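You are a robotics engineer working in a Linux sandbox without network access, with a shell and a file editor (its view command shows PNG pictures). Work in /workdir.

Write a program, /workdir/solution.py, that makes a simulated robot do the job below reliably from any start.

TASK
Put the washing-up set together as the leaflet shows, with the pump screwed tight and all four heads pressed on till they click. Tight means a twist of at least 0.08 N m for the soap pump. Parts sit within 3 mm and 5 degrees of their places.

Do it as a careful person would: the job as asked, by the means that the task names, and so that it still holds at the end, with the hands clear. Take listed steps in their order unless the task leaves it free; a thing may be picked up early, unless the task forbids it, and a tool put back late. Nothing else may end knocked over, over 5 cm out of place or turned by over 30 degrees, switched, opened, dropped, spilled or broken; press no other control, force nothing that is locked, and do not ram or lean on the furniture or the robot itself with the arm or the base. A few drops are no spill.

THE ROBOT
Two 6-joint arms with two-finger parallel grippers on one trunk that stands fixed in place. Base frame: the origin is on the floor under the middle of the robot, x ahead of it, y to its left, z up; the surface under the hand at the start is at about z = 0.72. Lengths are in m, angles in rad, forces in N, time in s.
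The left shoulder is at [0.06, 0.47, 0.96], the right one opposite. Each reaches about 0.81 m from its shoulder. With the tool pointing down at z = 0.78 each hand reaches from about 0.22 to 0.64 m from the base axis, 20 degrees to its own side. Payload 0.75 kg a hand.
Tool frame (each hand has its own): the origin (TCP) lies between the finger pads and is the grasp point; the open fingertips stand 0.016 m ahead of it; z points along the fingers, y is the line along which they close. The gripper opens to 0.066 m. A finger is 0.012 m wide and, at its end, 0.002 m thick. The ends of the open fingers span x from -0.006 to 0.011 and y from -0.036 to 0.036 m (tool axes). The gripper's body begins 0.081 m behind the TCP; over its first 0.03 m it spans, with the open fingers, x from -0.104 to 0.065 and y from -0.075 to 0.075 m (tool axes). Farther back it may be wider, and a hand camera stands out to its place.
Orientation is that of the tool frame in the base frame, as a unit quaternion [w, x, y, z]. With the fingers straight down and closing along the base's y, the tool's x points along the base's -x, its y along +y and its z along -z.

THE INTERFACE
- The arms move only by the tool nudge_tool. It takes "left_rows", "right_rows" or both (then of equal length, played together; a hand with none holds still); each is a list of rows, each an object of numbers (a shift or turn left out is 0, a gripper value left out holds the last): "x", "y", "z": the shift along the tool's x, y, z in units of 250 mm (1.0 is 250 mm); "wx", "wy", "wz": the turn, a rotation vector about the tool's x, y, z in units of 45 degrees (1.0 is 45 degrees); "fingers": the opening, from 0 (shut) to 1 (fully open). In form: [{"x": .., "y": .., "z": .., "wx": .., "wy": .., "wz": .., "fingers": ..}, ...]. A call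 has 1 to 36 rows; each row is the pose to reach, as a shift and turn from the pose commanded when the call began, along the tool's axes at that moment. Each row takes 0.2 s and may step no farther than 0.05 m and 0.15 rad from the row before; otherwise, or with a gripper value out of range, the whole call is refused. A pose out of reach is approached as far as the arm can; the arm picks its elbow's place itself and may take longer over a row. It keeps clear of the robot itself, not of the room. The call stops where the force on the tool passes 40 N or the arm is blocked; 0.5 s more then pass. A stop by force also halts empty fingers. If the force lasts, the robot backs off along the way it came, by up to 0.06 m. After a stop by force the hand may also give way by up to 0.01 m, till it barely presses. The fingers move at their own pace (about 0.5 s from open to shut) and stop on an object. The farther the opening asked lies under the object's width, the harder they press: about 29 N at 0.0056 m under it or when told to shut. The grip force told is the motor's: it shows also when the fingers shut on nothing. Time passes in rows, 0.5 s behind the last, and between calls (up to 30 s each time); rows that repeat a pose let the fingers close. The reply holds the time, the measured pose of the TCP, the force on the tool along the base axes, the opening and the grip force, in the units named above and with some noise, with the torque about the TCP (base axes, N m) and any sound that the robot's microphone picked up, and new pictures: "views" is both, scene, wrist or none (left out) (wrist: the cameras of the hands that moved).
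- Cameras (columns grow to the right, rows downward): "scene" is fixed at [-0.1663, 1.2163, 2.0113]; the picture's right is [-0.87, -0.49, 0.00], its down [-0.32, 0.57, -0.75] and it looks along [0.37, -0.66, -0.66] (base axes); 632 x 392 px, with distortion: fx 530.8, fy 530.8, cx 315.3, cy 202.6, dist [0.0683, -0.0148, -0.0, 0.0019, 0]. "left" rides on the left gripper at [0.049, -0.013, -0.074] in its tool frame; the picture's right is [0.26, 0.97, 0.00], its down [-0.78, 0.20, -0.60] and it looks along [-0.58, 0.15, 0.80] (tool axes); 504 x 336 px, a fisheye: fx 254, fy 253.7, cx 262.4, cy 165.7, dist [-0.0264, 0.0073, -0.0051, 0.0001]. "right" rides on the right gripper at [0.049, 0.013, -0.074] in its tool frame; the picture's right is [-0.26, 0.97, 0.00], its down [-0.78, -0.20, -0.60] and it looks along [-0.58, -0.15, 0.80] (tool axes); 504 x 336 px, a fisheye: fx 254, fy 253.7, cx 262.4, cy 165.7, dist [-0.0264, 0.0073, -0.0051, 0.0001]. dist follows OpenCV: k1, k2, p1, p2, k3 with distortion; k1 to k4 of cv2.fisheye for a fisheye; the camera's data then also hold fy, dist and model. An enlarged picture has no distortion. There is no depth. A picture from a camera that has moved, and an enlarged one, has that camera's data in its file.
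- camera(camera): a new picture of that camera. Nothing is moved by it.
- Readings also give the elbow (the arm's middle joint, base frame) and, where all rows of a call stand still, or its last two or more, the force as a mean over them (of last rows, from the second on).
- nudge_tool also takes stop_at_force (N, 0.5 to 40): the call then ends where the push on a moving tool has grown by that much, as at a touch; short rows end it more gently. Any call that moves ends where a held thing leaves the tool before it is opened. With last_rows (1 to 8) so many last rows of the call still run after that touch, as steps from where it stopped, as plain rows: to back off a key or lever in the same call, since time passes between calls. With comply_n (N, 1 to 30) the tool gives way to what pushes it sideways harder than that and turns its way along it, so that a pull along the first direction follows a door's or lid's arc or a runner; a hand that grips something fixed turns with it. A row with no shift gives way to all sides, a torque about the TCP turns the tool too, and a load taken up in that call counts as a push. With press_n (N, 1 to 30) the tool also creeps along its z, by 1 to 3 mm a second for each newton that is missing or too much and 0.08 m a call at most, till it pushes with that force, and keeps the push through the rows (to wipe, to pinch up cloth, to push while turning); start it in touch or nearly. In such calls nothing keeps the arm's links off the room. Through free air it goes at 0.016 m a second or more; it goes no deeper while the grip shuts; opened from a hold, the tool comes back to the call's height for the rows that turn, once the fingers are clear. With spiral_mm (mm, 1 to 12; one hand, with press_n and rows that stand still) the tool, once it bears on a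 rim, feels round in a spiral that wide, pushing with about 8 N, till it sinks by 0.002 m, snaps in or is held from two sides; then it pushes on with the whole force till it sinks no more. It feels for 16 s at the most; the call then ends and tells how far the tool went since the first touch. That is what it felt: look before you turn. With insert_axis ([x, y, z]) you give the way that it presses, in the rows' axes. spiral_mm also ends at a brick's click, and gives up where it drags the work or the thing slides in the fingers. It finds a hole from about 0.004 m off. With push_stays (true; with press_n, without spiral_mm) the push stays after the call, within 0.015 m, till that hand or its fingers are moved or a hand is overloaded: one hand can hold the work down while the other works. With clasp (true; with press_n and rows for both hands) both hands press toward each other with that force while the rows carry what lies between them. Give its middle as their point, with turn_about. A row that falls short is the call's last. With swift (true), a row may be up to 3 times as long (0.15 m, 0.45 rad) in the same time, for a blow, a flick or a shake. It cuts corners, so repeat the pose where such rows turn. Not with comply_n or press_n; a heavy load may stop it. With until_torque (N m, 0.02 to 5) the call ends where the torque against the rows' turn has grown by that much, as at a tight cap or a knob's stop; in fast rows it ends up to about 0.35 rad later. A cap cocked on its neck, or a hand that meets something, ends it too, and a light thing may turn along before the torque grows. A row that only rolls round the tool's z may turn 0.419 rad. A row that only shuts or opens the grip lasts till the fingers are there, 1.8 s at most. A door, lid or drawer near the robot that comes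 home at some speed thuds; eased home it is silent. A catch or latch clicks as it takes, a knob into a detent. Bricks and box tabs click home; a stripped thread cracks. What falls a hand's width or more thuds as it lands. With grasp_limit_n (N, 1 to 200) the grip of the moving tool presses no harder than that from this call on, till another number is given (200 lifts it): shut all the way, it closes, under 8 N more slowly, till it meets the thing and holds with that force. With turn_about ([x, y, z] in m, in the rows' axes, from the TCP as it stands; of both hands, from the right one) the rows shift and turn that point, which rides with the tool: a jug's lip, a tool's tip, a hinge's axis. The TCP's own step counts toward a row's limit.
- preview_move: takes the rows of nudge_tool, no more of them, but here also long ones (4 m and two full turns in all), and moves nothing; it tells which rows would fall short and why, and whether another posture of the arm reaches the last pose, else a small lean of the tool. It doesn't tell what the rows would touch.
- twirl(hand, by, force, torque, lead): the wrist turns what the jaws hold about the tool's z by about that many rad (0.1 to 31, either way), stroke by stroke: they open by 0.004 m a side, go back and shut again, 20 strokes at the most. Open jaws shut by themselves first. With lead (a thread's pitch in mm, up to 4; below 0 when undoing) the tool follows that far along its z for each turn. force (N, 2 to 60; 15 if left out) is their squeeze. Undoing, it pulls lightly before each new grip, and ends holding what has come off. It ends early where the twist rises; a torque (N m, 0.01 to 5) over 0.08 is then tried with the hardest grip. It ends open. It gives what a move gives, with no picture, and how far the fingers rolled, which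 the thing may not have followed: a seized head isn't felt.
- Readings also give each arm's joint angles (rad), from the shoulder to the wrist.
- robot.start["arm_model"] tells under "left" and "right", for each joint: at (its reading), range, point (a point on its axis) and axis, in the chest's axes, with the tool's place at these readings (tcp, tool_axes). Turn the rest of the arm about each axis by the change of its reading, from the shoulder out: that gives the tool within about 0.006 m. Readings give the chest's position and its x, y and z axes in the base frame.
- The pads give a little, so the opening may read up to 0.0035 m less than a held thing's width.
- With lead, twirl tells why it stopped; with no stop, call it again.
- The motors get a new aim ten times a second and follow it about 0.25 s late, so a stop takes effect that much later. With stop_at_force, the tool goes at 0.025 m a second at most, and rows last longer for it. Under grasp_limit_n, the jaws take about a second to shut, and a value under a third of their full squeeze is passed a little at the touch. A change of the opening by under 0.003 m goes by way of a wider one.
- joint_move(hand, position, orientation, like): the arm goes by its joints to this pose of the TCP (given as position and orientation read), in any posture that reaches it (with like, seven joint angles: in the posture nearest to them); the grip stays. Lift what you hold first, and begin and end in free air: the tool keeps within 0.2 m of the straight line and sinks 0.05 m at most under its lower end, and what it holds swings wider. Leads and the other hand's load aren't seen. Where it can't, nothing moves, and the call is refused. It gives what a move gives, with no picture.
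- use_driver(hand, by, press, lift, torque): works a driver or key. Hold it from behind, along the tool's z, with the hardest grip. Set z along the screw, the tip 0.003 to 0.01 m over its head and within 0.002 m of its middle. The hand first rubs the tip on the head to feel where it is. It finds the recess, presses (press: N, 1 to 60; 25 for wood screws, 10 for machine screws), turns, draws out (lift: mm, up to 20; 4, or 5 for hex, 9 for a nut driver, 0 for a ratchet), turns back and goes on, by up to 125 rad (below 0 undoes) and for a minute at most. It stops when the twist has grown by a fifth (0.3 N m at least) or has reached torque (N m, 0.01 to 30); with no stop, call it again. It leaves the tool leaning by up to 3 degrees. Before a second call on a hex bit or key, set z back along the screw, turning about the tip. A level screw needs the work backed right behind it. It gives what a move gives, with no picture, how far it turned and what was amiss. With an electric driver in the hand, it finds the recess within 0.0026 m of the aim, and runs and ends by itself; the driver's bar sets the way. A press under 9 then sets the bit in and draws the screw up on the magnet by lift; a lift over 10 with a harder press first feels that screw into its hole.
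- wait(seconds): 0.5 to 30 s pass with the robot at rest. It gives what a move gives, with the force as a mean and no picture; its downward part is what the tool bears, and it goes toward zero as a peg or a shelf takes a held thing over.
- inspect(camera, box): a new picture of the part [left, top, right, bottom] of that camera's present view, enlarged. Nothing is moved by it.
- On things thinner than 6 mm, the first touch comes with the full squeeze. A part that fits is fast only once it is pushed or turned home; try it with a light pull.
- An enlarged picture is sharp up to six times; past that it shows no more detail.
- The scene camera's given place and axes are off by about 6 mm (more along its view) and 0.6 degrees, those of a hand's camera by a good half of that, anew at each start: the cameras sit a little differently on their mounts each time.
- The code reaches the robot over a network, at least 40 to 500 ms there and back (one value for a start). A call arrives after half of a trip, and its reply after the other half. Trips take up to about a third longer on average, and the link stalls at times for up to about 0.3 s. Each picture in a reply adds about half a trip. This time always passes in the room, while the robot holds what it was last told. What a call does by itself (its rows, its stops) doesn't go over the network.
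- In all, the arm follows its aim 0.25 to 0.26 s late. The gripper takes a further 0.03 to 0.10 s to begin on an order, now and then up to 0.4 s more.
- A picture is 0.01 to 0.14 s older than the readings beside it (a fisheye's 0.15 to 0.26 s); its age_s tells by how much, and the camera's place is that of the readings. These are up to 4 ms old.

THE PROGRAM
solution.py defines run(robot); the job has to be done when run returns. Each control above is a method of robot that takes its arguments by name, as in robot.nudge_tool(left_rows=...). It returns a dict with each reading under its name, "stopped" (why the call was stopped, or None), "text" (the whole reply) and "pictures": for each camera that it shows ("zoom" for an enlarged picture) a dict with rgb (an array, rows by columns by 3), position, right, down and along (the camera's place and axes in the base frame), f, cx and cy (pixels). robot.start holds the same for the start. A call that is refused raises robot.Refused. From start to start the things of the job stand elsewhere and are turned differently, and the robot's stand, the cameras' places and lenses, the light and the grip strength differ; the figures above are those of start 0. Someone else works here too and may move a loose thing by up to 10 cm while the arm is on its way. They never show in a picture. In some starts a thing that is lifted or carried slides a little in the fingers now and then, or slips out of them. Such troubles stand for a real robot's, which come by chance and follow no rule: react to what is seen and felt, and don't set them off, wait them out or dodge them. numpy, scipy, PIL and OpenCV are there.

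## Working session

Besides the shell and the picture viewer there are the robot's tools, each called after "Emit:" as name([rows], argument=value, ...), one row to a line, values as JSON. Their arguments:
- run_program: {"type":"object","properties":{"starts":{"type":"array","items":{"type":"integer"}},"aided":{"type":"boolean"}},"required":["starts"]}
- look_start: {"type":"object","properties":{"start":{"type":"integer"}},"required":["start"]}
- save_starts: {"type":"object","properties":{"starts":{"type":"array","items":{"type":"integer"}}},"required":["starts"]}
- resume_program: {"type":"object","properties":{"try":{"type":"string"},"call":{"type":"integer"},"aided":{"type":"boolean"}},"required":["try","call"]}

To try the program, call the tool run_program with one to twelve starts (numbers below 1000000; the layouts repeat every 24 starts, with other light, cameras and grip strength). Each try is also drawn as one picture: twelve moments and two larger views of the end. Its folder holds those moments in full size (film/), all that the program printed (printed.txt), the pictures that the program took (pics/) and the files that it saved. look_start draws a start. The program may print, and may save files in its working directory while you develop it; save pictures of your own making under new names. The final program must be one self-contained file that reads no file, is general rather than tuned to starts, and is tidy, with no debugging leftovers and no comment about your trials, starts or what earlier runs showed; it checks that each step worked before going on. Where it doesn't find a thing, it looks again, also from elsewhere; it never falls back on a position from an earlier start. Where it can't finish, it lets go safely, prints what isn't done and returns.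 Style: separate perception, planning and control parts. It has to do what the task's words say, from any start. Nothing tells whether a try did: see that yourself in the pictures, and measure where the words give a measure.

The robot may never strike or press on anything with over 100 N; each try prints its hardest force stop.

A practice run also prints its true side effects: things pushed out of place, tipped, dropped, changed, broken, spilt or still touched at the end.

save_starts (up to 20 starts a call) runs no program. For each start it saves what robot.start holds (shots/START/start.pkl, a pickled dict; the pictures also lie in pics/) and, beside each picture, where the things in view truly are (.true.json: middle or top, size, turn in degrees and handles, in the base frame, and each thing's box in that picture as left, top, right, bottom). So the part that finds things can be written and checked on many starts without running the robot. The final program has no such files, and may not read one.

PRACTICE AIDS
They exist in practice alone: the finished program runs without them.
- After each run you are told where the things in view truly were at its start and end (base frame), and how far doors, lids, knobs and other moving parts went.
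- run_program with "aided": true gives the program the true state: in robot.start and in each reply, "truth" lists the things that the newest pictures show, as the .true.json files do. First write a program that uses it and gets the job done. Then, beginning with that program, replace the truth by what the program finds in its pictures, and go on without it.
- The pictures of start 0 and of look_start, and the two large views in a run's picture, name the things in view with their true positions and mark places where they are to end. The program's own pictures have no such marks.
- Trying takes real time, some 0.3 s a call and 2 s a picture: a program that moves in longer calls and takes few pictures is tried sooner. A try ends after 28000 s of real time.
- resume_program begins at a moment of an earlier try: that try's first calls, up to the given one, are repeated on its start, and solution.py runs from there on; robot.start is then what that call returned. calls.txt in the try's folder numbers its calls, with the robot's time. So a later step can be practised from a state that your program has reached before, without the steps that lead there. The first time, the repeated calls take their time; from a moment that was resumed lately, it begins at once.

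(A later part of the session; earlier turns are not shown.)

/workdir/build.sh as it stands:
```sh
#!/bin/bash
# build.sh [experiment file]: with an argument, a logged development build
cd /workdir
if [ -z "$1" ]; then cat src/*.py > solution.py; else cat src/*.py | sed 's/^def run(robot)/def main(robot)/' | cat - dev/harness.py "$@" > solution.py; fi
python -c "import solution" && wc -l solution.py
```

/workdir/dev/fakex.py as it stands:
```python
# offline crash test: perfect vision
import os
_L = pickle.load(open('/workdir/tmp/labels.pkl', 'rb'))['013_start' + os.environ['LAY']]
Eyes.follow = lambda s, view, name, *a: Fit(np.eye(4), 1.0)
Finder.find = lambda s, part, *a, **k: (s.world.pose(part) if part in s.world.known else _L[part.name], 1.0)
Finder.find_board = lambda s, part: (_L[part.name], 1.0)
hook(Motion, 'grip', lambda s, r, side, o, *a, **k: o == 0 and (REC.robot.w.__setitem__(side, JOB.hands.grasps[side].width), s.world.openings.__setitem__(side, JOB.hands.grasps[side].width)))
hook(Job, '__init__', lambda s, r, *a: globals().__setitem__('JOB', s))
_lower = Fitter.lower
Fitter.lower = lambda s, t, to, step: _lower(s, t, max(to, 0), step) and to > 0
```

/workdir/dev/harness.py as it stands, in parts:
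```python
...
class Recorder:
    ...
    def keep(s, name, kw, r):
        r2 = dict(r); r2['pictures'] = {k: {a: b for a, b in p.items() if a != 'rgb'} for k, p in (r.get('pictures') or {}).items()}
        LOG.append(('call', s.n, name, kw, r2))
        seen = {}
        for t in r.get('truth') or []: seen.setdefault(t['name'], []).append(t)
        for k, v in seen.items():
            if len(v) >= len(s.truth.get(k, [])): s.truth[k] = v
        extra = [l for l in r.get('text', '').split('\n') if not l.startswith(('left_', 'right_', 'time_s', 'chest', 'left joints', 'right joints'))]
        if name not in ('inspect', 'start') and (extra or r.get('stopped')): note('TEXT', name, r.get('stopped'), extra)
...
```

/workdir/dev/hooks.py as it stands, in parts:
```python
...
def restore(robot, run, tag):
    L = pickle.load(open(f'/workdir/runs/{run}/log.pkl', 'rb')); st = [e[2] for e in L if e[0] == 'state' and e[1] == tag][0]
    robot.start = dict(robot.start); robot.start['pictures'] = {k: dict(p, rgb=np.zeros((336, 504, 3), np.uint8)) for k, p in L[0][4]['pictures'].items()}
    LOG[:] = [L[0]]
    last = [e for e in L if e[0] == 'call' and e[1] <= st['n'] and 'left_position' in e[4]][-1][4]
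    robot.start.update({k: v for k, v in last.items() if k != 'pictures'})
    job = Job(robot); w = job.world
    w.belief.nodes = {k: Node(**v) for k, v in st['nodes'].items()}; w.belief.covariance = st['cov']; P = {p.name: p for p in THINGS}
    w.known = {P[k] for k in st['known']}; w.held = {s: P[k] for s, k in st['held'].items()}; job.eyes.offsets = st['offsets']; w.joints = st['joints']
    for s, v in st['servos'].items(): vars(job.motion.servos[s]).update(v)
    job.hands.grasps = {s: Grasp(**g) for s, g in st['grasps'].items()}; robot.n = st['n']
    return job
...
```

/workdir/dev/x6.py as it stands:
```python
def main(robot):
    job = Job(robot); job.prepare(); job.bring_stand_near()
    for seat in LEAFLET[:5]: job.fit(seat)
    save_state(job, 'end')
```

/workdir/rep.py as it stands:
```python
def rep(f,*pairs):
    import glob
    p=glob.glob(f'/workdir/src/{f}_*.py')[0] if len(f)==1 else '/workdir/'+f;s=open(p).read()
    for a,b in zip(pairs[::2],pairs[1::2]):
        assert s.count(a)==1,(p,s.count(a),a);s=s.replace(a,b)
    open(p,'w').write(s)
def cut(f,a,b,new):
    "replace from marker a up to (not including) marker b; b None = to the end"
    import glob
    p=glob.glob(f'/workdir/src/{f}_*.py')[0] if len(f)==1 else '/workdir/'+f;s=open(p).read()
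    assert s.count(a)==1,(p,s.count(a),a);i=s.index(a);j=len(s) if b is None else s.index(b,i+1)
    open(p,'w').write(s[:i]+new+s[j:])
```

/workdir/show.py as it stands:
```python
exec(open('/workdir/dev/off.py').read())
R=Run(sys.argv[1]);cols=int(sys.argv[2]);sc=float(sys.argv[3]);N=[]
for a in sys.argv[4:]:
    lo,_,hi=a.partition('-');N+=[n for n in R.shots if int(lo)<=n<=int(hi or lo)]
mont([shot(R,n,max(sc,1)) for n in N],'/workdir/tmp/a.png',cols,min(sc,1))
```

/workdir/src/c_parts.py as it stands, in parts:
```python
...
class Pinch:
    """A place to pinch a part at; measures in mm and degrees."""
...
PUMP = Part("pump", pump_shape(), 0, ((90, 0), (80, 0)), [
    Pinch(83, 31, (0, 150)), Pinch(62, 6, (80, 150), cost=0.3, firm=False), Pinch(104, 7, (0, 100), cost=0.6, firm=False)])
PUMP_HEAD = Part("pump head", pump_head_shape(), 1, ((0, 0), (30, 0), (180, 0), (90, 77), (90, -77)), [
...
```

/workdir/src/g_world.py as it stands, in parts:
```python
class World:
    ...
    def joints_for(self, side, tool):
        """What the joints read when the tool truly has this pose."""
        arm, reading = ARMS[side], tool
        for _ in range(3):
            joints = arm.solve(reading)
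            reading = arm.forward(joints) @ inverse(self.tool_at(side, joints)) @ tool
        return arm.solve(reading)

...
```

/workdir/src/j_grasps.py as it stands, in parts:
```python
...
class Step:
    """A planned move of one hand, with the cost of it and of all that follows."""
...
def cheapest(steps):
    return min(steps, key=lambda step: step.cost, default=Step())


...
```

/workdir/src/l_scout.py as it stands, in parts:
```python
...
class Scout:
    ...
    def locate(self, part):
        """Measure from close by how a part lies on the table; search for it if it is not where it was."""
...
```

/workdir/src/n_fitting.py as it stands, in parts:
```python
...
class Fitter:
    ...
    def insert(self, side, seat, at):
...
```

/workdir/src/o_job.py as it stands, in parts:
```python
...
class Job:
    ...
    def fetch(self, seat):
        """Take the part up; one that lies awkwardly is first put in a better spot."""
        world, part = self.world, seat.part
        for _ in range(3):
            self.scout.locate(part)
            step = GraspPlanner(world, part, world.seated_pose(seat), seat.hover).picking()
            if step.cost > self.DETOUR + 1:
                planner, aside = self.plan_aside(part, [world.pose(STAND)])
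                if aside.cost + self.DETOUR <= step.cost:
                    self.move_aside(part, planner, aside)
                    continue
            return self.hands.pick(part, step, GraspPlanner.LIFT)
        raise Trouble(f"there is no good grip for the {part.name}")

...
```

```bash
cd /workdir && python - <<'EOF'
import sys;sys.path.insert(0,'/workdir')
from rep import *
rep('dev/harness.py',"if not l.startswith(('left_'","if l and not l.startswith(('left_'")
rep('j','return min(steps, key=lambda step: step.cost, default=Step())','return min([Step(), *steps], key=lambda step: step.cost)')
rep('c','Pinch(83, 31, (0, 150))','Pinch(85, 31, (0, 150))')
rep('o','''        for _ in range(3):
            self.scout.locate(part)''','''        for detours in range(3):
            self.scout.locate(part)''','if step.cost > self.DETOUR + 1:','if step.cost > self.DETOUR + 1 + 2 * detours:')
EOF
export LAY=4; ./build.sh dev/hooks.py dev/fakex.py && time python dev/fake.py $LAY; grep "PLAN\|HAND" tmp/notes.txt | cut -c1-150 | tail -22
```

```text
2380 solution.py
, line 2326, in g
    r = f(self, *a, **k)
  File "/workdir/solution.py", line 2248, in fit
    hands.hand_over(side, passing)
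    ~~~~~~~~~~~~~~~^^^^^^^^^^^^^^^
  File "/workdir/solution.py", line 2326, in g
    r = f(self, *a, **k)
  File "/workdir/solution.py", line 2047, in hand_over
    self.reach(step.side, part, step.grasp, 30 * MM)
    ~~~~~~~~~~^^^^^^^^^^^^^^^^^^^^^^^^^^^^^^^^^^^^^^
  File "/workdir/solution.py", line 2003, in reach
    raise Trouble(f"the fingers met something on their way to the {part.name}")
solution.Trouble: the fingers met something on their way to the teal head

calls 807 real 51 in calls 0 cpu 68
[69] PLAN pink block aside 0.0 r p[ 0  0 72] a0 t0
[91] PLAN purple head aside 0.0 r p[ 0  0 36] a0 t0
[121] PLAN stand aside 0.7 r p[ 0 45 38] a20 t20
[158] PLAN holder exact none
[158] PLAN holder aside 1.5 l p[67  0 51] a30 t30
[191] PLAN holder exact 0.1 l p[ 0  0 46] a10 t10
[236] PLAN divider 1 exact 0.4 l p[ 0  0 67] a10 t12
[280] PLAN divider 2 exact 0.2 l p[ 0  0 67] a0 t4
[338] PLAN dispenser exact 0.8 l p[ 0  0 73] a30 t30
[396] PLAN pump exact 2.7 l p[ 0  0 85] a40 t50
[456] PLAN pump head exact none
[456] PLAN pump head aside 3.3 r p[  0 -10  16] a50 t47
[485] PLAN pump head exact 1.2 r p[ 0  0 12] a10 t10
[535] PLAN blue block exact 0.2 l p[ 0  0 72] a0 t0
[575] PLAN pink block exact 0.2 r p[ 0  0 72] a0 t0
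[643] PLAN teal handle exact 0.1 r p[ 0  0 86] a10 t10
[686] PLAN orange handle exact 0.2 r p[ 0  0 86] a20 t20
[735] PLAN purple handle exact 0.2 r p[ 0  0 86] a10 t10
[779] PLAN teal head exact 3.8 r p[ 0  0 10] a130 t44
[779] PLAN teal head aside none
[779] PLAN teal head aside none
[795] HANDOVER 1.6 l p[ 0  0 38] a20 t93
real	0m51.644s
user	1m7.485s
sys	0m1.003s
```

```bash
cd /workdir && ./build.sh dev/hooks.py dev/x6.py
```

```text
2374 solution.py
```

Emit:
run_program(starts=[0,2,3,4], aided=true)

```text
start 0: the program ran to its end; ended at 181 s after 91 calls; force stops 0; side effects: none; picture: runs/018_start0/film.png
truly, at the start (base frame, m): stone sink stand middle [0.373, 0.003, 0.748], turned 129.0 degrees; white sponge holder middle [0.66, 0.41, 0.76], turned 174.0 degrees; green divider middle [0.493, 0.225, 0.768], turned -90.0 degrees; green divider middle [0.552, 0.225, 0.768], turned -90.0 degrees; green soap dispenser middle [0.376, 0.419, 0.744], turned 6.0 degrees; pink sponge block middle [0.37, 0.311, 0.762], turned 104.0 degrees; blue scouring block middle [0.621, 0.326, 0.771], turned 25.0 degrees; teal tipped brush handle middle [0.695, -0.385, 0.784], turned -90.0 degrees; orange tipped brush handle middle [0.695, -0.225, 0.784], turned -90.0 degrees; purple tipped brush handle middle [0.695, -0.305, 0.784], turned -90.0 degrees; soap pump middle [0.562, 0.457, 0.736], turned 17.0 degrees; pump head middle [0.595, 0.152, 0.73], turned -121.0 degrees; teal bottle brush head middle [0.538, -0.256, 0.764], turned 35.0 degrees; orange pot brush head middle [0.556, -0.471, 0.745], turned 179.0 degrees; purple sponge head middle [0.395, -0.287, 0.739], turned 77.0 degrees; beech drying board middle [0.6, 0.295, 0.749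], turned -90.0 degrees
truly, at the end (base frame, m): stone sink stand middle [0.362, 0.013, 0.748], turned 121.0 degrees; white sponge holder middle [0.66, 0.41, 0.76], turned 174.0 degrees; green divider middle [0.493, 0.225, 0.768], turned -90.0 degrees; green divider middle [0.552, 0.225, 0.768], turned -90.0 degrees; green soap dispenser middle [0.376, 0.419, 0.744], turned 6.0 degrees; pink sponge block middle [0.37, 0.311, 0.762], turned 104.0 degrees; blue scouring block middle [0.621, 0.326, 0.771], turned 25.0 degrees; teal tipped brush handle middle [0.695, -0.385, 0.784], turned -90.0 degrees; orange tipped brush handle middle [0.695, -0.225, 0.784], turned -90.0 degrees; purple tipped brush handle middle [0.695, -0.305, 0.784], turned -90.0 degrees; soap pump middle [0.562, 0.457, 0.736], turned 17.0 degrees; pump head middle [0.595, 0.152, 0.73], turned -121.0 degrees; teal bottle brush head middle [0.538, -0.256, 0.764], turned 35.0 degrees; orange pot brush head middle [0.556, -0.471, 0.745], turned 179.0 degrees; purple sponge head middle [0.395, -0.287, 0.739], turned 77.0 degrees; beech drying board middle [0.6, 0.295, 0.749], turned -90.0 degrees
C)
         ~~~~^^^^^
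  File "solution.py", line 2373, in main
    for seat in LEAFLET[:5]: job.fit(seat)
                             ~~~~~~~^^^^^^
  File "solution.py", line 2326, in g
    r = f(self, *a, **k)
  File "solution.py", line 2242, in fit
    self.fetch(seat)
    ~~~~~~~~~~^^^^^^
  File "solution.py", line 2234, in fetch
    self.move_aside(part, planner, aside)
    ~~~~~~~~~~~~~~~^^^^^^^^^^^^^^^^^^^^^^
  File "solution.py", line 2218, in move_aside
    raise Trouble(f"the {part.name} cannot be gripped where it lies")
<run_path>.Trouble: the holder cannot be gripped where it lies

calls 91 real 211 in calls 148 cpu 42

start 2: the program ran to its end; ended at 191 s after 113 calls; force stops 0; side effects: none; picture: runs/018_start2/film.png
truly, at the start (base frame, m): stone sink stand middle [0.539, -0.121, 0.748], turned 70.0 degrees; white sponge holder middle [0.565, 0.104, 0.76], turned 102.0 degrees; green divider middle [0.443, 0.125, 0.768], turned -90.0 degrees; green divider middle [0.502, 0.125, 0.768], turned -90.0 degrees; green soap dispenser middle [0.377, 0.22, 0.775], turned -141.0 degrees; pink sponge block middle [0.481, 0.25, 0.771], turned -147.0 degrees; blue scouring block middle [0.386, 0.357, 0.762], turned 125.0 degrees; teal tipped brush handle middle [0.645, -0.485, 0.784], turned -90.0 degrees; orange tipped brush handle middle [0.645, -0.325, 0.784], turned -90.0 degrees; purple tipped brush handle middle [0.645, -0.405, 0.784], turned -90.0 degrees; soap pump middle [0.701, 0.306, 0.735], turned 162.0 degrees; pump head middle [0.549, 0.346, 0.729], turned -162.0 degrees; teal bottle brush head middle [0.451, -0.326, 0.764], turned -17.0 degrees; orange pot brush head middle [0.639, -0.635, 0.745], turned -109.0 degrees; purple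 sponge head middle [0.421, -0.438, 0.762], turned -180.0 degrees; walnut drying board middle [0.55, -0.405, 0.737], turned -90.0 degrees
truly, at the end (base frame, m): stone sink stand middle [0.349, -0.034, 0.748], turned 74.0 degrees; white sponge holder middle [0.565, 0.104, 0.76], turned 102.0 degrees; green divider middle [0.443, 0.125, 0.768], turned -90.0 degrees; green divider middle [0.502, 0.125, 0.768], turned -90.0 degrees; green soap dispenser middle [0.377, 0.22, 0.775], turned -141.0 degrees; pink sponge block middle [0.481, 0.25, 0.771], turned -147.0 degrees; blue scouring block middle [0.386, 0.357, 0.762], turned 125.0 degrees; teal tipped brush handle middle [0.645, -0.485, 0.784], turned -90.0 degrees; orange tipped brush handle middle [0.645, -0.325, 0.784], turned -90.0 degrees; purple tipped brush handle middle [0.645, -0.405, 0.784], turned -90.0 degrees; soap pump middle [0.701, 0.306, 0.735], turned 162.0 degrees; pump head middle [0.549, 0.346, 0.729], turned -162.0 degrees; teal bottle brush head middle [0.451, -0.326, 0.764], turned -17.0 degrees; orange pot brush head middle [0.639, -0.635, 0.745], turned -109.0 degrees; purple sponge head middle [0.421, -0.438, 0.762], turned -180.0 degrees; beech drying board middle [0.55, 0.195, 0.749], turned -90.0 degrees
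C)
         ~~~~^^^^^
  File "solution.py", line 2373, in main
    for seat in LEAFLET[:5]: job.fit(seat)
                             ~~~~~~~^^^^^^
  File "solution.py", line 2326, in g
    r = f(self, *a, **k)
  File "solution.py", line 2242, in fit
    self.fetch(seat)
    ~~~~~~~~~~^^^^^^
  File "solution.py", line 2234, in fetch
    self.move_aside(part, planner, aside)
    ~~~~~~~~~~~~~~~^^^^^^^^^^^^^^^^^^^^^^
  File "solution.py", line 2218, in move_aside
    raise Trouble(f"the {part.name} cannot be gripped where it lies")
<run_path>.Trouble: the holder cannot be gripped where it lies

calls 113 real 254 in calls 168 cpu 63

start 3: the program ran to its end; ended at 297 s after 155 calls; force stops 0; side effects: none; picture: runs/018_start3/film.png
truly, at the start (base frame, m): stone sink stand middle [0.547, -0.008, 0.748], turned -54.0 degrees; white sponge holder middle [0.714, 0.305, 0.758], turned -45.0 degrees; green divider middle [0.443, 0.225, 0.768], turned -90.0 degrees; green divider middle [0.502, 0.225, 0.768], turned -90.0 degrees; green soap dispenser middle [0.293, 0.174, 0.77], turned -110.0 degrees; pink sponge block middle [0.326, 0.266, 0.743], turned 84.0 degrees; blue scouring block middle [0.343, 0.419, 0.734], turned 15.0 degrees; teal tipped brush handle middle [0.645, -0.385, 0.784], turned -90.0 degrees; orange tipped brush handle middle [0.645, -0.225, 0.784], turned -90.0 degrees; purple tipped brush handle middle [0.645, -0.305, 0.784], turned -90.0 degrees; soap pump middle [0.414, 0.333, 0.743], turned 120.0 degrees; pump head middle [0.548, 0.462, 0.73], turned 70.0 degrees; teal bottle brush head middle [0.381, -0.135, 0.755], turned 5.0 degrees; orange pot brush head middle [0.466, -0.299, 0.754], turned 111.0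 degrees; purple sponge head middle [0.395, -0.249, 0.753], turned 129.0 degrees; beech drying board middle [0.55, 0.295, 0.749], turned -90.0 degrees
truly, at the end (base frame, m): stone sink stand middle [0.37, 0.004, 0.748], turned -41.0 degrees; white sponge holder middle [0.57, 0.249, 0.76], turned -89.0 degrees; green divider middle [0.443, 0.225, 0.768], turned -90.0 degrees; green divider middle [0.502, 0.225, 0.768], turned -90.0 degrees; green soap dispenser middle [0.293, 0.174, 0.77], turned -110.0 degrees; pink sponge block middle [0.326, 0.266, 0.743], turned 84.0 degrees; blue scouring block middle [0.343, 0.419, 0.734], turned 15.0 degrees; teal tipped brush handle middle [0.645, -0.385, 0.784], turned -90.0 degrees; orange tipped brush handle middle [0.645, -0.225, 0.784], turned -90.0 degrees; purple tipped brush handle middle [0.645, -0.305, 0.784], turned -90.0 degrees; soap pump middle [0.414, 0.333, 0.743], turned 120.0 degrees; pump head middle [0.548, 0.462, 0.73], turned 70.0 degrees; teal bottle brush head middle [0.523, -0.474, 0.755], turned -45.0 degrees; orange pot brush head middle [0.466, -0.299, 0.754], turned 111.0 degrees; purple sponge head middle [0.395, -0.249, 0.753], turned 129.0 degrees; beech drying board middle [0.55, 0.295, 0.749], turned -90.0 degrees
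C)
         ~~~~^^^^^
  File "solution.py", line 2373, in main
    for seat in LEAFLET[:5]: job.fit(seat)
                             ~~~~~~~^^^^^^
  File "solution.py", line 2326, in g
    r = f(self, *a, **k)
  File "solution.py", line 2242, in fit
    self.fetch(seat)
    ~~~~~~~~~~^^^^^^
  File "solution.py", line 2234, in fetch
    self.move_aside(part, planner, aside)
    ~~~~~~~~~~~~~~~^^^^^^^^^^^^^^^^^^^^^^
  File "solution.py", line 2218, in move_aside
    raise Trouble(f"the {part.name} cannot be gripped where it lies")
<run_path>.Trouble: the holder cannot be gripped where it lies

calls 155 real 331 in calls 249 cpu 61

start 4: the program ran to its end; ended at 183 s after 117 calls; force stops 0; side effects: none; picture: runs/018_start4/film.png
truly, at the start (base frame, m): stone sink stand middle [0.548, -0.111, 0.748], turned 90.0 degrees; white sponge holder middle [0.684, 0.244, 0.76], turned -113.0 degrees; green divider middle [0.442, 0.125, 0.768], turned -90.0 degrees; green divider middle [0.502, 0.125, 0.768], turned -90.0 degrees; green soap dispenser middle [0.585, 0.085, 0.779], turned 68.0 degrees; pink sponge block middle [0.426, -0.067, 0.762], turned 79.0 degrees; blue scouring block middle [0.312, 0.294, 0.762], turned -41.0 degrees; teal tipped brush handle middle [0.645, -0.485, 0.784], turned -90.0 degrees; orange tipped brush handle middle [0.645, -0.325, 0.784], turned -90.0 degrees; purple tipped brush handle middle [0.645, -0.405, 0.784], turned -90.0 degrees; soap pump middle [0.482, 0.209, 0.744], turned -57.0 degrees; pump head middle [0.653, -0.095, 0.73], turned -168.0 degrees; teal bottle brush head middle [0.772, -0.344, 0.738], turned 102.0 degrees; orange pot brush head middle [0.497, -0.344, 0.754], turned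 139.0 degrees; purple sponge head middle [0.347, -0.056, 0.753], turned -20.0 degrees; walnut drying board middle [0.55, -0.405, 0.737], turned -90.0 degrees
truly, at the end (base frame, m): stone sink stand middle [0.558, -0.057, 0.748], turned 90.0 degrees; white sponge holder middle [0.684, 0.244, 0.76], turned -113.0 degrees; green divider middle [0.442, 0.125, 0.768], turned -90.0 degrees; green divider middle [0.502, 0.125, 0.768], turned -90.0 degrees; green soap dispenser middle [0.585, 0.085, 0.779], turned 68.0 degrees; pink sponge block middle [0.517, -0.45, 0.771], turned 1.0 degrees; blue scouring block middle [0.312, 0.294, 0.762], turned -41.0 degrees; orange tipped brush handle middle [0.645, -0.325, 0.784], turned -90.0 degrees; purple tipped brush handle middle [0.645, -0.405, 0.784], turned -90.0 degrees; soap pump middle [0.482, 0.209, 0.744], turned -57.0 degrees; teal bottle brush head middle [0.772, -0.344, 0.738], turned 102.0 degrees; orange pot brush head middle [0.497, -0.344, 0.754], turned 139.0 degrees; purple sponge head middle [0.368, -0.248, 0.753], turned -34.0 degrees; leaflet middle [0.786, -0.105, 0.853], turned -90.0 degrees; walnut drying board middle [0.55, -0.405, 0.737], turned -90.0 degrees; beech drying board middle [0.55, 0.195, 0.749], turned -90.0 degrees
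n main
    job = Job(robot); job.prepare(); job.bring_stand_near()
                                     ~~~~~~~~~~~~~~~~~~~~^^
  File "solution.py", line 2326, in g
    r = f(self, *a, **k)
  File "solution.py", line 2194, in bring_stand_near
    self.hands.reach(step.side, STAND, step.grasp)
    ~~~~~~~~~~~~~~~~^^^^^^^^^^^^^^^^^^^^^^^^^^^^^^
  File "solution.py", line 1995, in reach
    self._confirm(side, part)
    ~~~~~~~~~~~~~^^^^^^^^^^^^
  File "solution.py", line 2011, in _confirm
    raise Trouble(f"the {part.name} is not where it was")
<run_path>.Trouble: the stand is not where it was

calls 117 real 221 in calls 166 cpu 36
```

```bash
cd /workdir && cat > n.sh <<'EOF'
#!/bin/bash
# n.sh RUN lo hi [grep -v pattern]
awk -v lo=$2 -v hi=$3 '{n=substr($1,2)+0; if ($1 ~ /^\[/ && n>=lo && n<=hi) print}' /workdir/runs/$1/notes.txt | grep -v "${4:-^$}" | sed 's/ sd \[.*//; s/  */ /g; s/\[ /[/g; s/ \]/]/g' | cut -c1-${5:-170}
EOF
chmod +x n.sh; ./n.sh 018_start3 60 200 "see\|line"; echo; ./n.sh 018_start3 121 152; echo; for s in 0 2; do ./n.sh 018_start$s 85 200 "see\|line" | tail -6; done; ./n.sh 018_start4 115 200
```

```text
[65] FIND walnut board 0.49 [548 -305 719] tilt 0 yaw -0
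[65] FIND beech board 0.45 [549 295 720] tilt 0 yaw -0
[65] FIND dispenser 22 0.61 [291 175 721] tilt 0 yaw -21 true-err [-2. 1. 1.] tilt 0 yaw -110.0
[65] FIND blue block 22 0.77 [301 410 734] tilt 90 yaw 72 true-err [-1. 1. 0.] tilt 90 yaw 15.0
[65] FIND pink block 22 0.35 [388 260 743] tilt 90 yaw -96 true-err [20. -2. -0.] tilt 90 yaw 84.0
[65] FIND divider 1 22 0.55 [504 224 729] tilt 4 yaw 90 true-err [-0. -0. -0.] tilt 4 yaw -90.0
[65] FIND divider 2 22 0.52 [443 225 728] tilt 2 yaw 90 true-err [-2. 0. -1.] tilt 4 yaw -90.0
[65] FIND holder 22 0.5 [710 305 726] tilt 6 yaw -45 true-err [-0. -1. -1.] tilt 6 yaw -45.0
[65] FIND teal handle 22 0.65 [642 -386 730] tilt 0 yaw -2 true-err [-3. -1. 1.] tilt 0 yaw -90.0
[65] FIND purple handle 22 0.68 [643 -305 729] tilt 0 yaw -3 true-err [-3. -0. 1.] tilt 0 yaw -90.0
[65] FIND purple head 22 0.73 [392 -249 720] tilt 0 yaw 1 true-err [-3. 0. 0.] tilt 0 yaw 129.0
[65] FIND orange handle 22 0.71 [642 -226 730] tilt 0 yaw 1 true-err [-3. -1. 1.] tilt 0 yaw -90.0
[65] FIND teal head 22 0.72 [378 -135 720] tilt 0 yaw 1 true-err [-3. 0. 0.] tilt 0 yaw 5.0
[65] FIND orange head 22 0.72 [463 -299 729] tilt 0 yaw 1 true-err [-3. -0. 1.] tilt 0 yaw 111.0
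[65] FIND pump head 22 0.66 [538 466 720] tilt 0 yaw 69 true-err [-0. 2. -0.] tilt 0 yaw 70.0
[65] FIND pump 22 0.63 [362 305 742] tilt 89 yaw 120 true-err [-2. 1. 1.] tilt 88 yaw 120.0
[69] FIND pink block 2 0.6 [283 271 743] tilt 90 yaw 84 true-err [-0. 1. -0.] tilt 90 yaw 84.0
[69] STATE stand cpu 42 real 184
[74] FIND teal head 2 0.61 [378 -135 720] tilt 0 yaw 2 true-err [-3. 0. -0.] tilt 0 yaw 5.0
[74] PLAN teal head aside 0.0 r p[0 0 38] a0 t0
[86] grip right 0.0 -> 33.8 32.7
[93] lower to 5.0 False h 9.86 lat [-0.91 -0.66]
[94] grip right 44.0 -> 43.7 0.2
[95] PLAN stand aside 1.3 l p[0 45 38] a40 t40
[108] grip left 0.0 -> 25.8 33.5
[117] grip left 35.0 -> 35.0 0.0
[122] FIND stand 2 0.69 [366 6 720] tilt 0 yaw -41 true-err [-4. 2. 1.] tilt 0 yaw -41.0
[122] STATE holder cpu 48 real 271
[126] FIND holder 2 0.52 [708 307 727] tilt 6 yaw -45 true-err [-3. 2. -0.] tilt 6 yaw -45.0
[126] PLAN holder exact 3.3 l p[0 0 46] a50 t46
[126] PLAN holder aside 1.1 l p[0 0 46] a50 t46
[138] grip left 0.0 -> 59.3 33.2
[146] lower to 5.0 True h 4.8 lat [2.29 -1.14]
[149] lower to -15.0 False h 2.36 lat [-2.23 0.71]
[150] grip left 66.0 -> 66.1 0.0
[155] FIND holder 2 0.61 [568 251 791] tilt 180 yaw 91 true-err [-2. 2. -0.] tilt 0 yaw -89.0
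[155] PLAN holder exact none
[155] PLAN holder aside none
[155] PLAN holder aside none
[155] Traceback (most recent call last):

[122] FIND stand 2 0.69 [366 6 720] tilt 0 yaw -41 true-err [-4. 2. 1.] tilt 0 yaw -41.0
[122] see l stand q 0.81 sur 0.01 d [0.09 0.01 0.02 0. 0.01 -0.02]
[122] STATE holder cpu 48 real 271
[126] FIND holder 2 0.52 [708 307 727] tilt 6 yaw -45 true-err [-3. 2. -0.] tilt 6 yaw -45.0
[126] see l holder q 0.74 sur 1.8 d [0.94 -1.68 -0.51 -0.29 -0.3 0.06]
[126] PLAN holder exact 3.3 l p[0 0 46] a50 t46
[126] PLAN holder aside 1.1 l p[0 0 46] a50 t46
[128] see l holder q 0.75 sur 2.02 d [-0.41 0.85 -0.26 0.16 0.1 -0.16]
[129] line l miss [2.46 0.84 1.29] [-0.1 -0.3 0.2] z 813.16 F [-13.8, 0.1, 2.5]
[130] line l miss [1.23 0.41 0.8] [-0.1 -0.4 0.] z 813.66 F [-11.4, 0.0, 2.5]
[131] line l miss [-2.17 -2.08 -2.49] [-0. 0.5 0.1] z 816.84 F [-12.2, 0.6, 3.0]
[132] line l miss [0.17 1.14 1.14] [-0.3 0.1 -0.] z 813.29 F [6.5, 1.1, 0.6]
[133] line l miss [1.07 -1.22 -0.73] [0. -0.2 -0.4] z 806.28 F [-14.0, -0.1, 3.6]
[134] line l miss [-0.53 0.5 -0.57] [0.1 0.1 0.3] z 797.2 F [-14.9, 1.0, 4.8]
[135] line l miss [0.05 0.2 0.55] [0.2 -0. -0.1] z 787.22 F [-13.3, 1.2, 5.4]
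[136] line l miss [0.31 -0.38 -0.57] [-0.3 -0.1 -0.1] z 779.54 F [-16.4, 0.9, 4.2]
[137] see l holder q 0.68 sur 0.47 d [0.03 0.35 0.27 -0.08 -0.3 -0.11]
[138] grip left 0.0 -> 59.3 33.2
[139] line l miss [3.82 -0.21 13.17] [0.1 -1.4 -0.2] z 806.7 F [7.7, -0.2, -8.0]
[140] see l holder q 0.69 sur 0.1 d [0.17 0.2 -0.11 0.19 -0.15 -0.18]
[142] see l holder q 0.55 sur 0.93 d [-0.37 0.79 0.93 1.75 0.13 0.5]
[143] line l miss [0.82 0.74 2.2] [-0.3 -0.5 -0.] z 800.07 F [-13.1, 1.1, 3.2]
[144] line l miss [-2.76 0.63 -3.13] [0.3 0.8 0.2] z 793.08 F [-3.7, 0.1, 2.8]
[145] line l miss [1.3 -0.73 -1.01] [-0.1 -0.5 -0.1] z 788.55 F [-2.7, -1.0, -0.2]
[146] line l miss [1.97 -1.05 0.2] [-0.1 -0.4 0.2] z 784.67 F [-12.2, 2.2, 3.4]
[146] lower to 5.0 True h 4.8 lat [2.29 -1.14]
[147] line l miss [-1.73 -0.02 -1.34] [0.2 0. -0.2] z 782.96 F [-11.8, 2.5, 5.6]
[148] line l miss [-2.43 0.1 -3.44] [0.2 0.5 -0.1] z 782.56 F [3.2, 0.2, 4.9]
[149] line l miss [-1.91 0.5 -5.56] [0.3 0.4 -0.] z 782.16 F [7.5, -0.2, 5.4]
[149] lower to -15.0 False h 2.36 lat [-2.23 0.71]
[150] grip left 66.0 -> 66.1 0.0
[151] line l miss [5.19 0.47 4.6] [-0.4 -1.1 -0.1] z 814.55 F [13.3, -0.7, -8.6]

[87] STATE holder cpu 33 real 194
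[91] FIND holder 2 0.43 [665 408 791] tilt 180 yaw -7 true-err [5. -2. 0.] tilt 0 yaw 174.0
[91] PLAN holder exact none
[91] PLAN holder aside none
[91] PLAN holder aside none
[91] Traceback (most recent call last):
[108] STATE holder cpu 54 real 237
[113] FIND holder 2 0.52 [568 101 792] tilt 179 yaw -77 true-err [3. -2. 1.] tilt 0 yaw 102.0
[113] PLAN holder exact none
[113] PLAN holder aside none
[113] PLAN holder aside none
[113] Traceback (most recent call last):
[115] line r miss [1.83 3.2 3.79] [0.2 -0.2 0.1] z 819.83 F [-1.6, 0.3, -7.2]
[115] PLAN stand aside 0.6 r p[0 45 38] a0 t0
[117] see r stand q 0.11 sur 4.29 d [0.91 0.48 0.21 0.01 -0.08 -0.05]
[117] Traceback (most recent call last):
```

```bash
cd /workdir && ./n.sh 018_start3 76 118; python show.py 018_start3 5 0.55 71-89 128-142
```

```text
[76] see r teal head q 0.7 sur 0.52 d [-0.3 0.24 0.83 -0.08 -0.27 0.09]
[77] line r miss [-0.21 0.32 1.62] [-0.1 -0.2 0.3] z 812.67 F [-6.4, -7.9, 2.2]
[78] line r miss [-1.39 -1.3 -1.89] [-0.3 0.6 0.] z 805.21 F [1.8, 1.9, 4.4]
[79] line r miss [0.44 0.55 0.64] [0.2 0.1 -0.3] z 791.66 F [2.1, 1.2, 3.9]
[80] line r miss [2.19 0.61 -0.31] [0.2 -0.4 -0.1] z 781.58 F [-1.5, -1.5, 3.7]
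[81] line r miss [1.4 0.58 1.41] [0.3 -0.2 0.1] z 768.87 F [-3.3, -3.1, 4.2]
[82] see r teal head q 0.82 sur 0.82 d [0.15 -0.51 0.51 -0. -0.55 0.07]
[83] line r miss [-0.69 0.68 3.42] [0.1 0.1 0.3] z 767.27 F [8.8, 9.2, -6.4]
[84] line r miss [1.27 2.32 1.88] [0.2 -0.2 -0.4] z 768.8 F [2.1, -0.1, -6.6]
[85] line r miss [-1.44 -1.74 -1.36] [-0.2 0.2 -0.3] z 772.06 F [-0.8, -0.7, -6.0]
[86] grip right 0.0 -> 33.8 32.7
[87] line r miss [0.2 0.28 0.26] [0.1 0. 0.1] z 812.49 F [1.1, 1.1, -7.6]
[88] see r teal head q 0.86 sur 0.98 d [-0.39 0.33 1.49 0.22 -0.08 -0.07]
[90] see r teal head q 0.83 sur 4.72 d [0.67 -0.3 3.43 -1.1 -5. -0.53]
[91] line r miss [1.63 -1.06 -2.05] [-0. -0.1 0.1] z 789.23 F [-10.3, -0.2, 1.0]
[92] line r miss [1.38 -0.61 -0.34] [0.1 -0.5 -0.1] z 779.56 F [-10.6, -0.1, 3.5]
[93] line r miss [-0.84 -0.65 -4.87] [-0. 0.1 -0.] z 776.71 F [-2.0, -0.4, 10.9]
[93] lower to 5.0 False h 9.86 lat [-0.91 -0.66]
[94] grip right 44.0 -> 43.7 0.2
[95] line r miss [3.4 -0.19 4.04] [0.1 -0.7 0.2] z 828.92 F [0.8, 0.8, -6.5]
[95] PLAN stand aside 1.3 l p[0 45 38] a40 t40
[98] see l stand q 0.89 sur 0.8 d [0.57 0.11 0.26 -0.01 -0.09 0.03]
[99] line l miss [2.65 -1.88 3.91] [-0.4 -0.4 -0.2] z 783.96 F [-11.1, 9.3, 4.2]
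[100] line l miss [0.6 1.85 1.03] [0.1 -0.2 0.2] z 786.8 F [-10.6, 10.1, 4.7]
[101] line l miss [-0.97 0.77 0.37] [0.1 -0. -0.2] z 787.44 F [2.9, -2.7, -2.9]
[102] line l miss [1. -2.29 -1.16] [-0.2 -0.1 -0.] z 779.64 F [-11.5, 12.6, 2.9]
[103] line l miss [1.44 -0.51 0.56] [-0.1 0.2 -0.1] z 768.54 F [-11.1, 11.7, 4.7]
[104] see l stand q 0.86 sur 0.12 d [-0.09 0.03 -0.22 -0.03 -0.08 -0.09]
[105] line l miss [-1.74 0.23 -0.89] [0.2 0.1 -0.2] z 769.85 F [-12.7, 13.4, 3.9]
[106] line l miss [-2.73 1.71 -2.59] [0.4 0.3 0.1] z 771.53 F [7.6, -8.5, -1.4]
[107] line l miss [0.26 -2.03 4.41] [-0.2 -0. -0.1] z 764.57 F [11.6, -10.3, -3.7]
[108] grip left 0.0 -> 25.8 33.5
[109] line l miss [-17.59 -14.86 -0.2] [0.3 0. -2.4] z 764.34 F [15.3, -10.9, -0.1]
[110] see l stand q 0.79 sur 7.64 d [5.54 -5.67 0.5 0. 0.03 9.95]
[111] line l miss [-22.55 -21. 0.09] [0.3 -0.2 -3.6] z 764.07 F [14.9, -9.0, -2.5]
[112] see l stand q 0.78 sur 0.41 d [1.36 -1.3 0.07 -0.02 0.04 2.14]
[113] line l miss [-21.56 -18.3 0.09] [0.3 -0. -3.4] z 764.05 F [12.2, -7.8, -1.6]
[114] see l stand q 0.77 sur 0.09 d [0.15 -0.23 0.13 -0.05 -0. 0.24]
[115] line l miss [-21.13 -15.95 -0.06] [0.2 -0. -3.8] z 764.2 F [10.2, -4.9, -0.3]
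[116] see l stand q 0.77 sur 0.15 d [-1.04 -0.83 0.12 -0.01 0. 0.37]
[117] grip left 35.0 -> 35.0 0.0
[118] line l miss [-0.22 -0.03 1.64] [-0.1 -0. 0.3] z 791.66 F [5.6, -8.0, -7.1]
```

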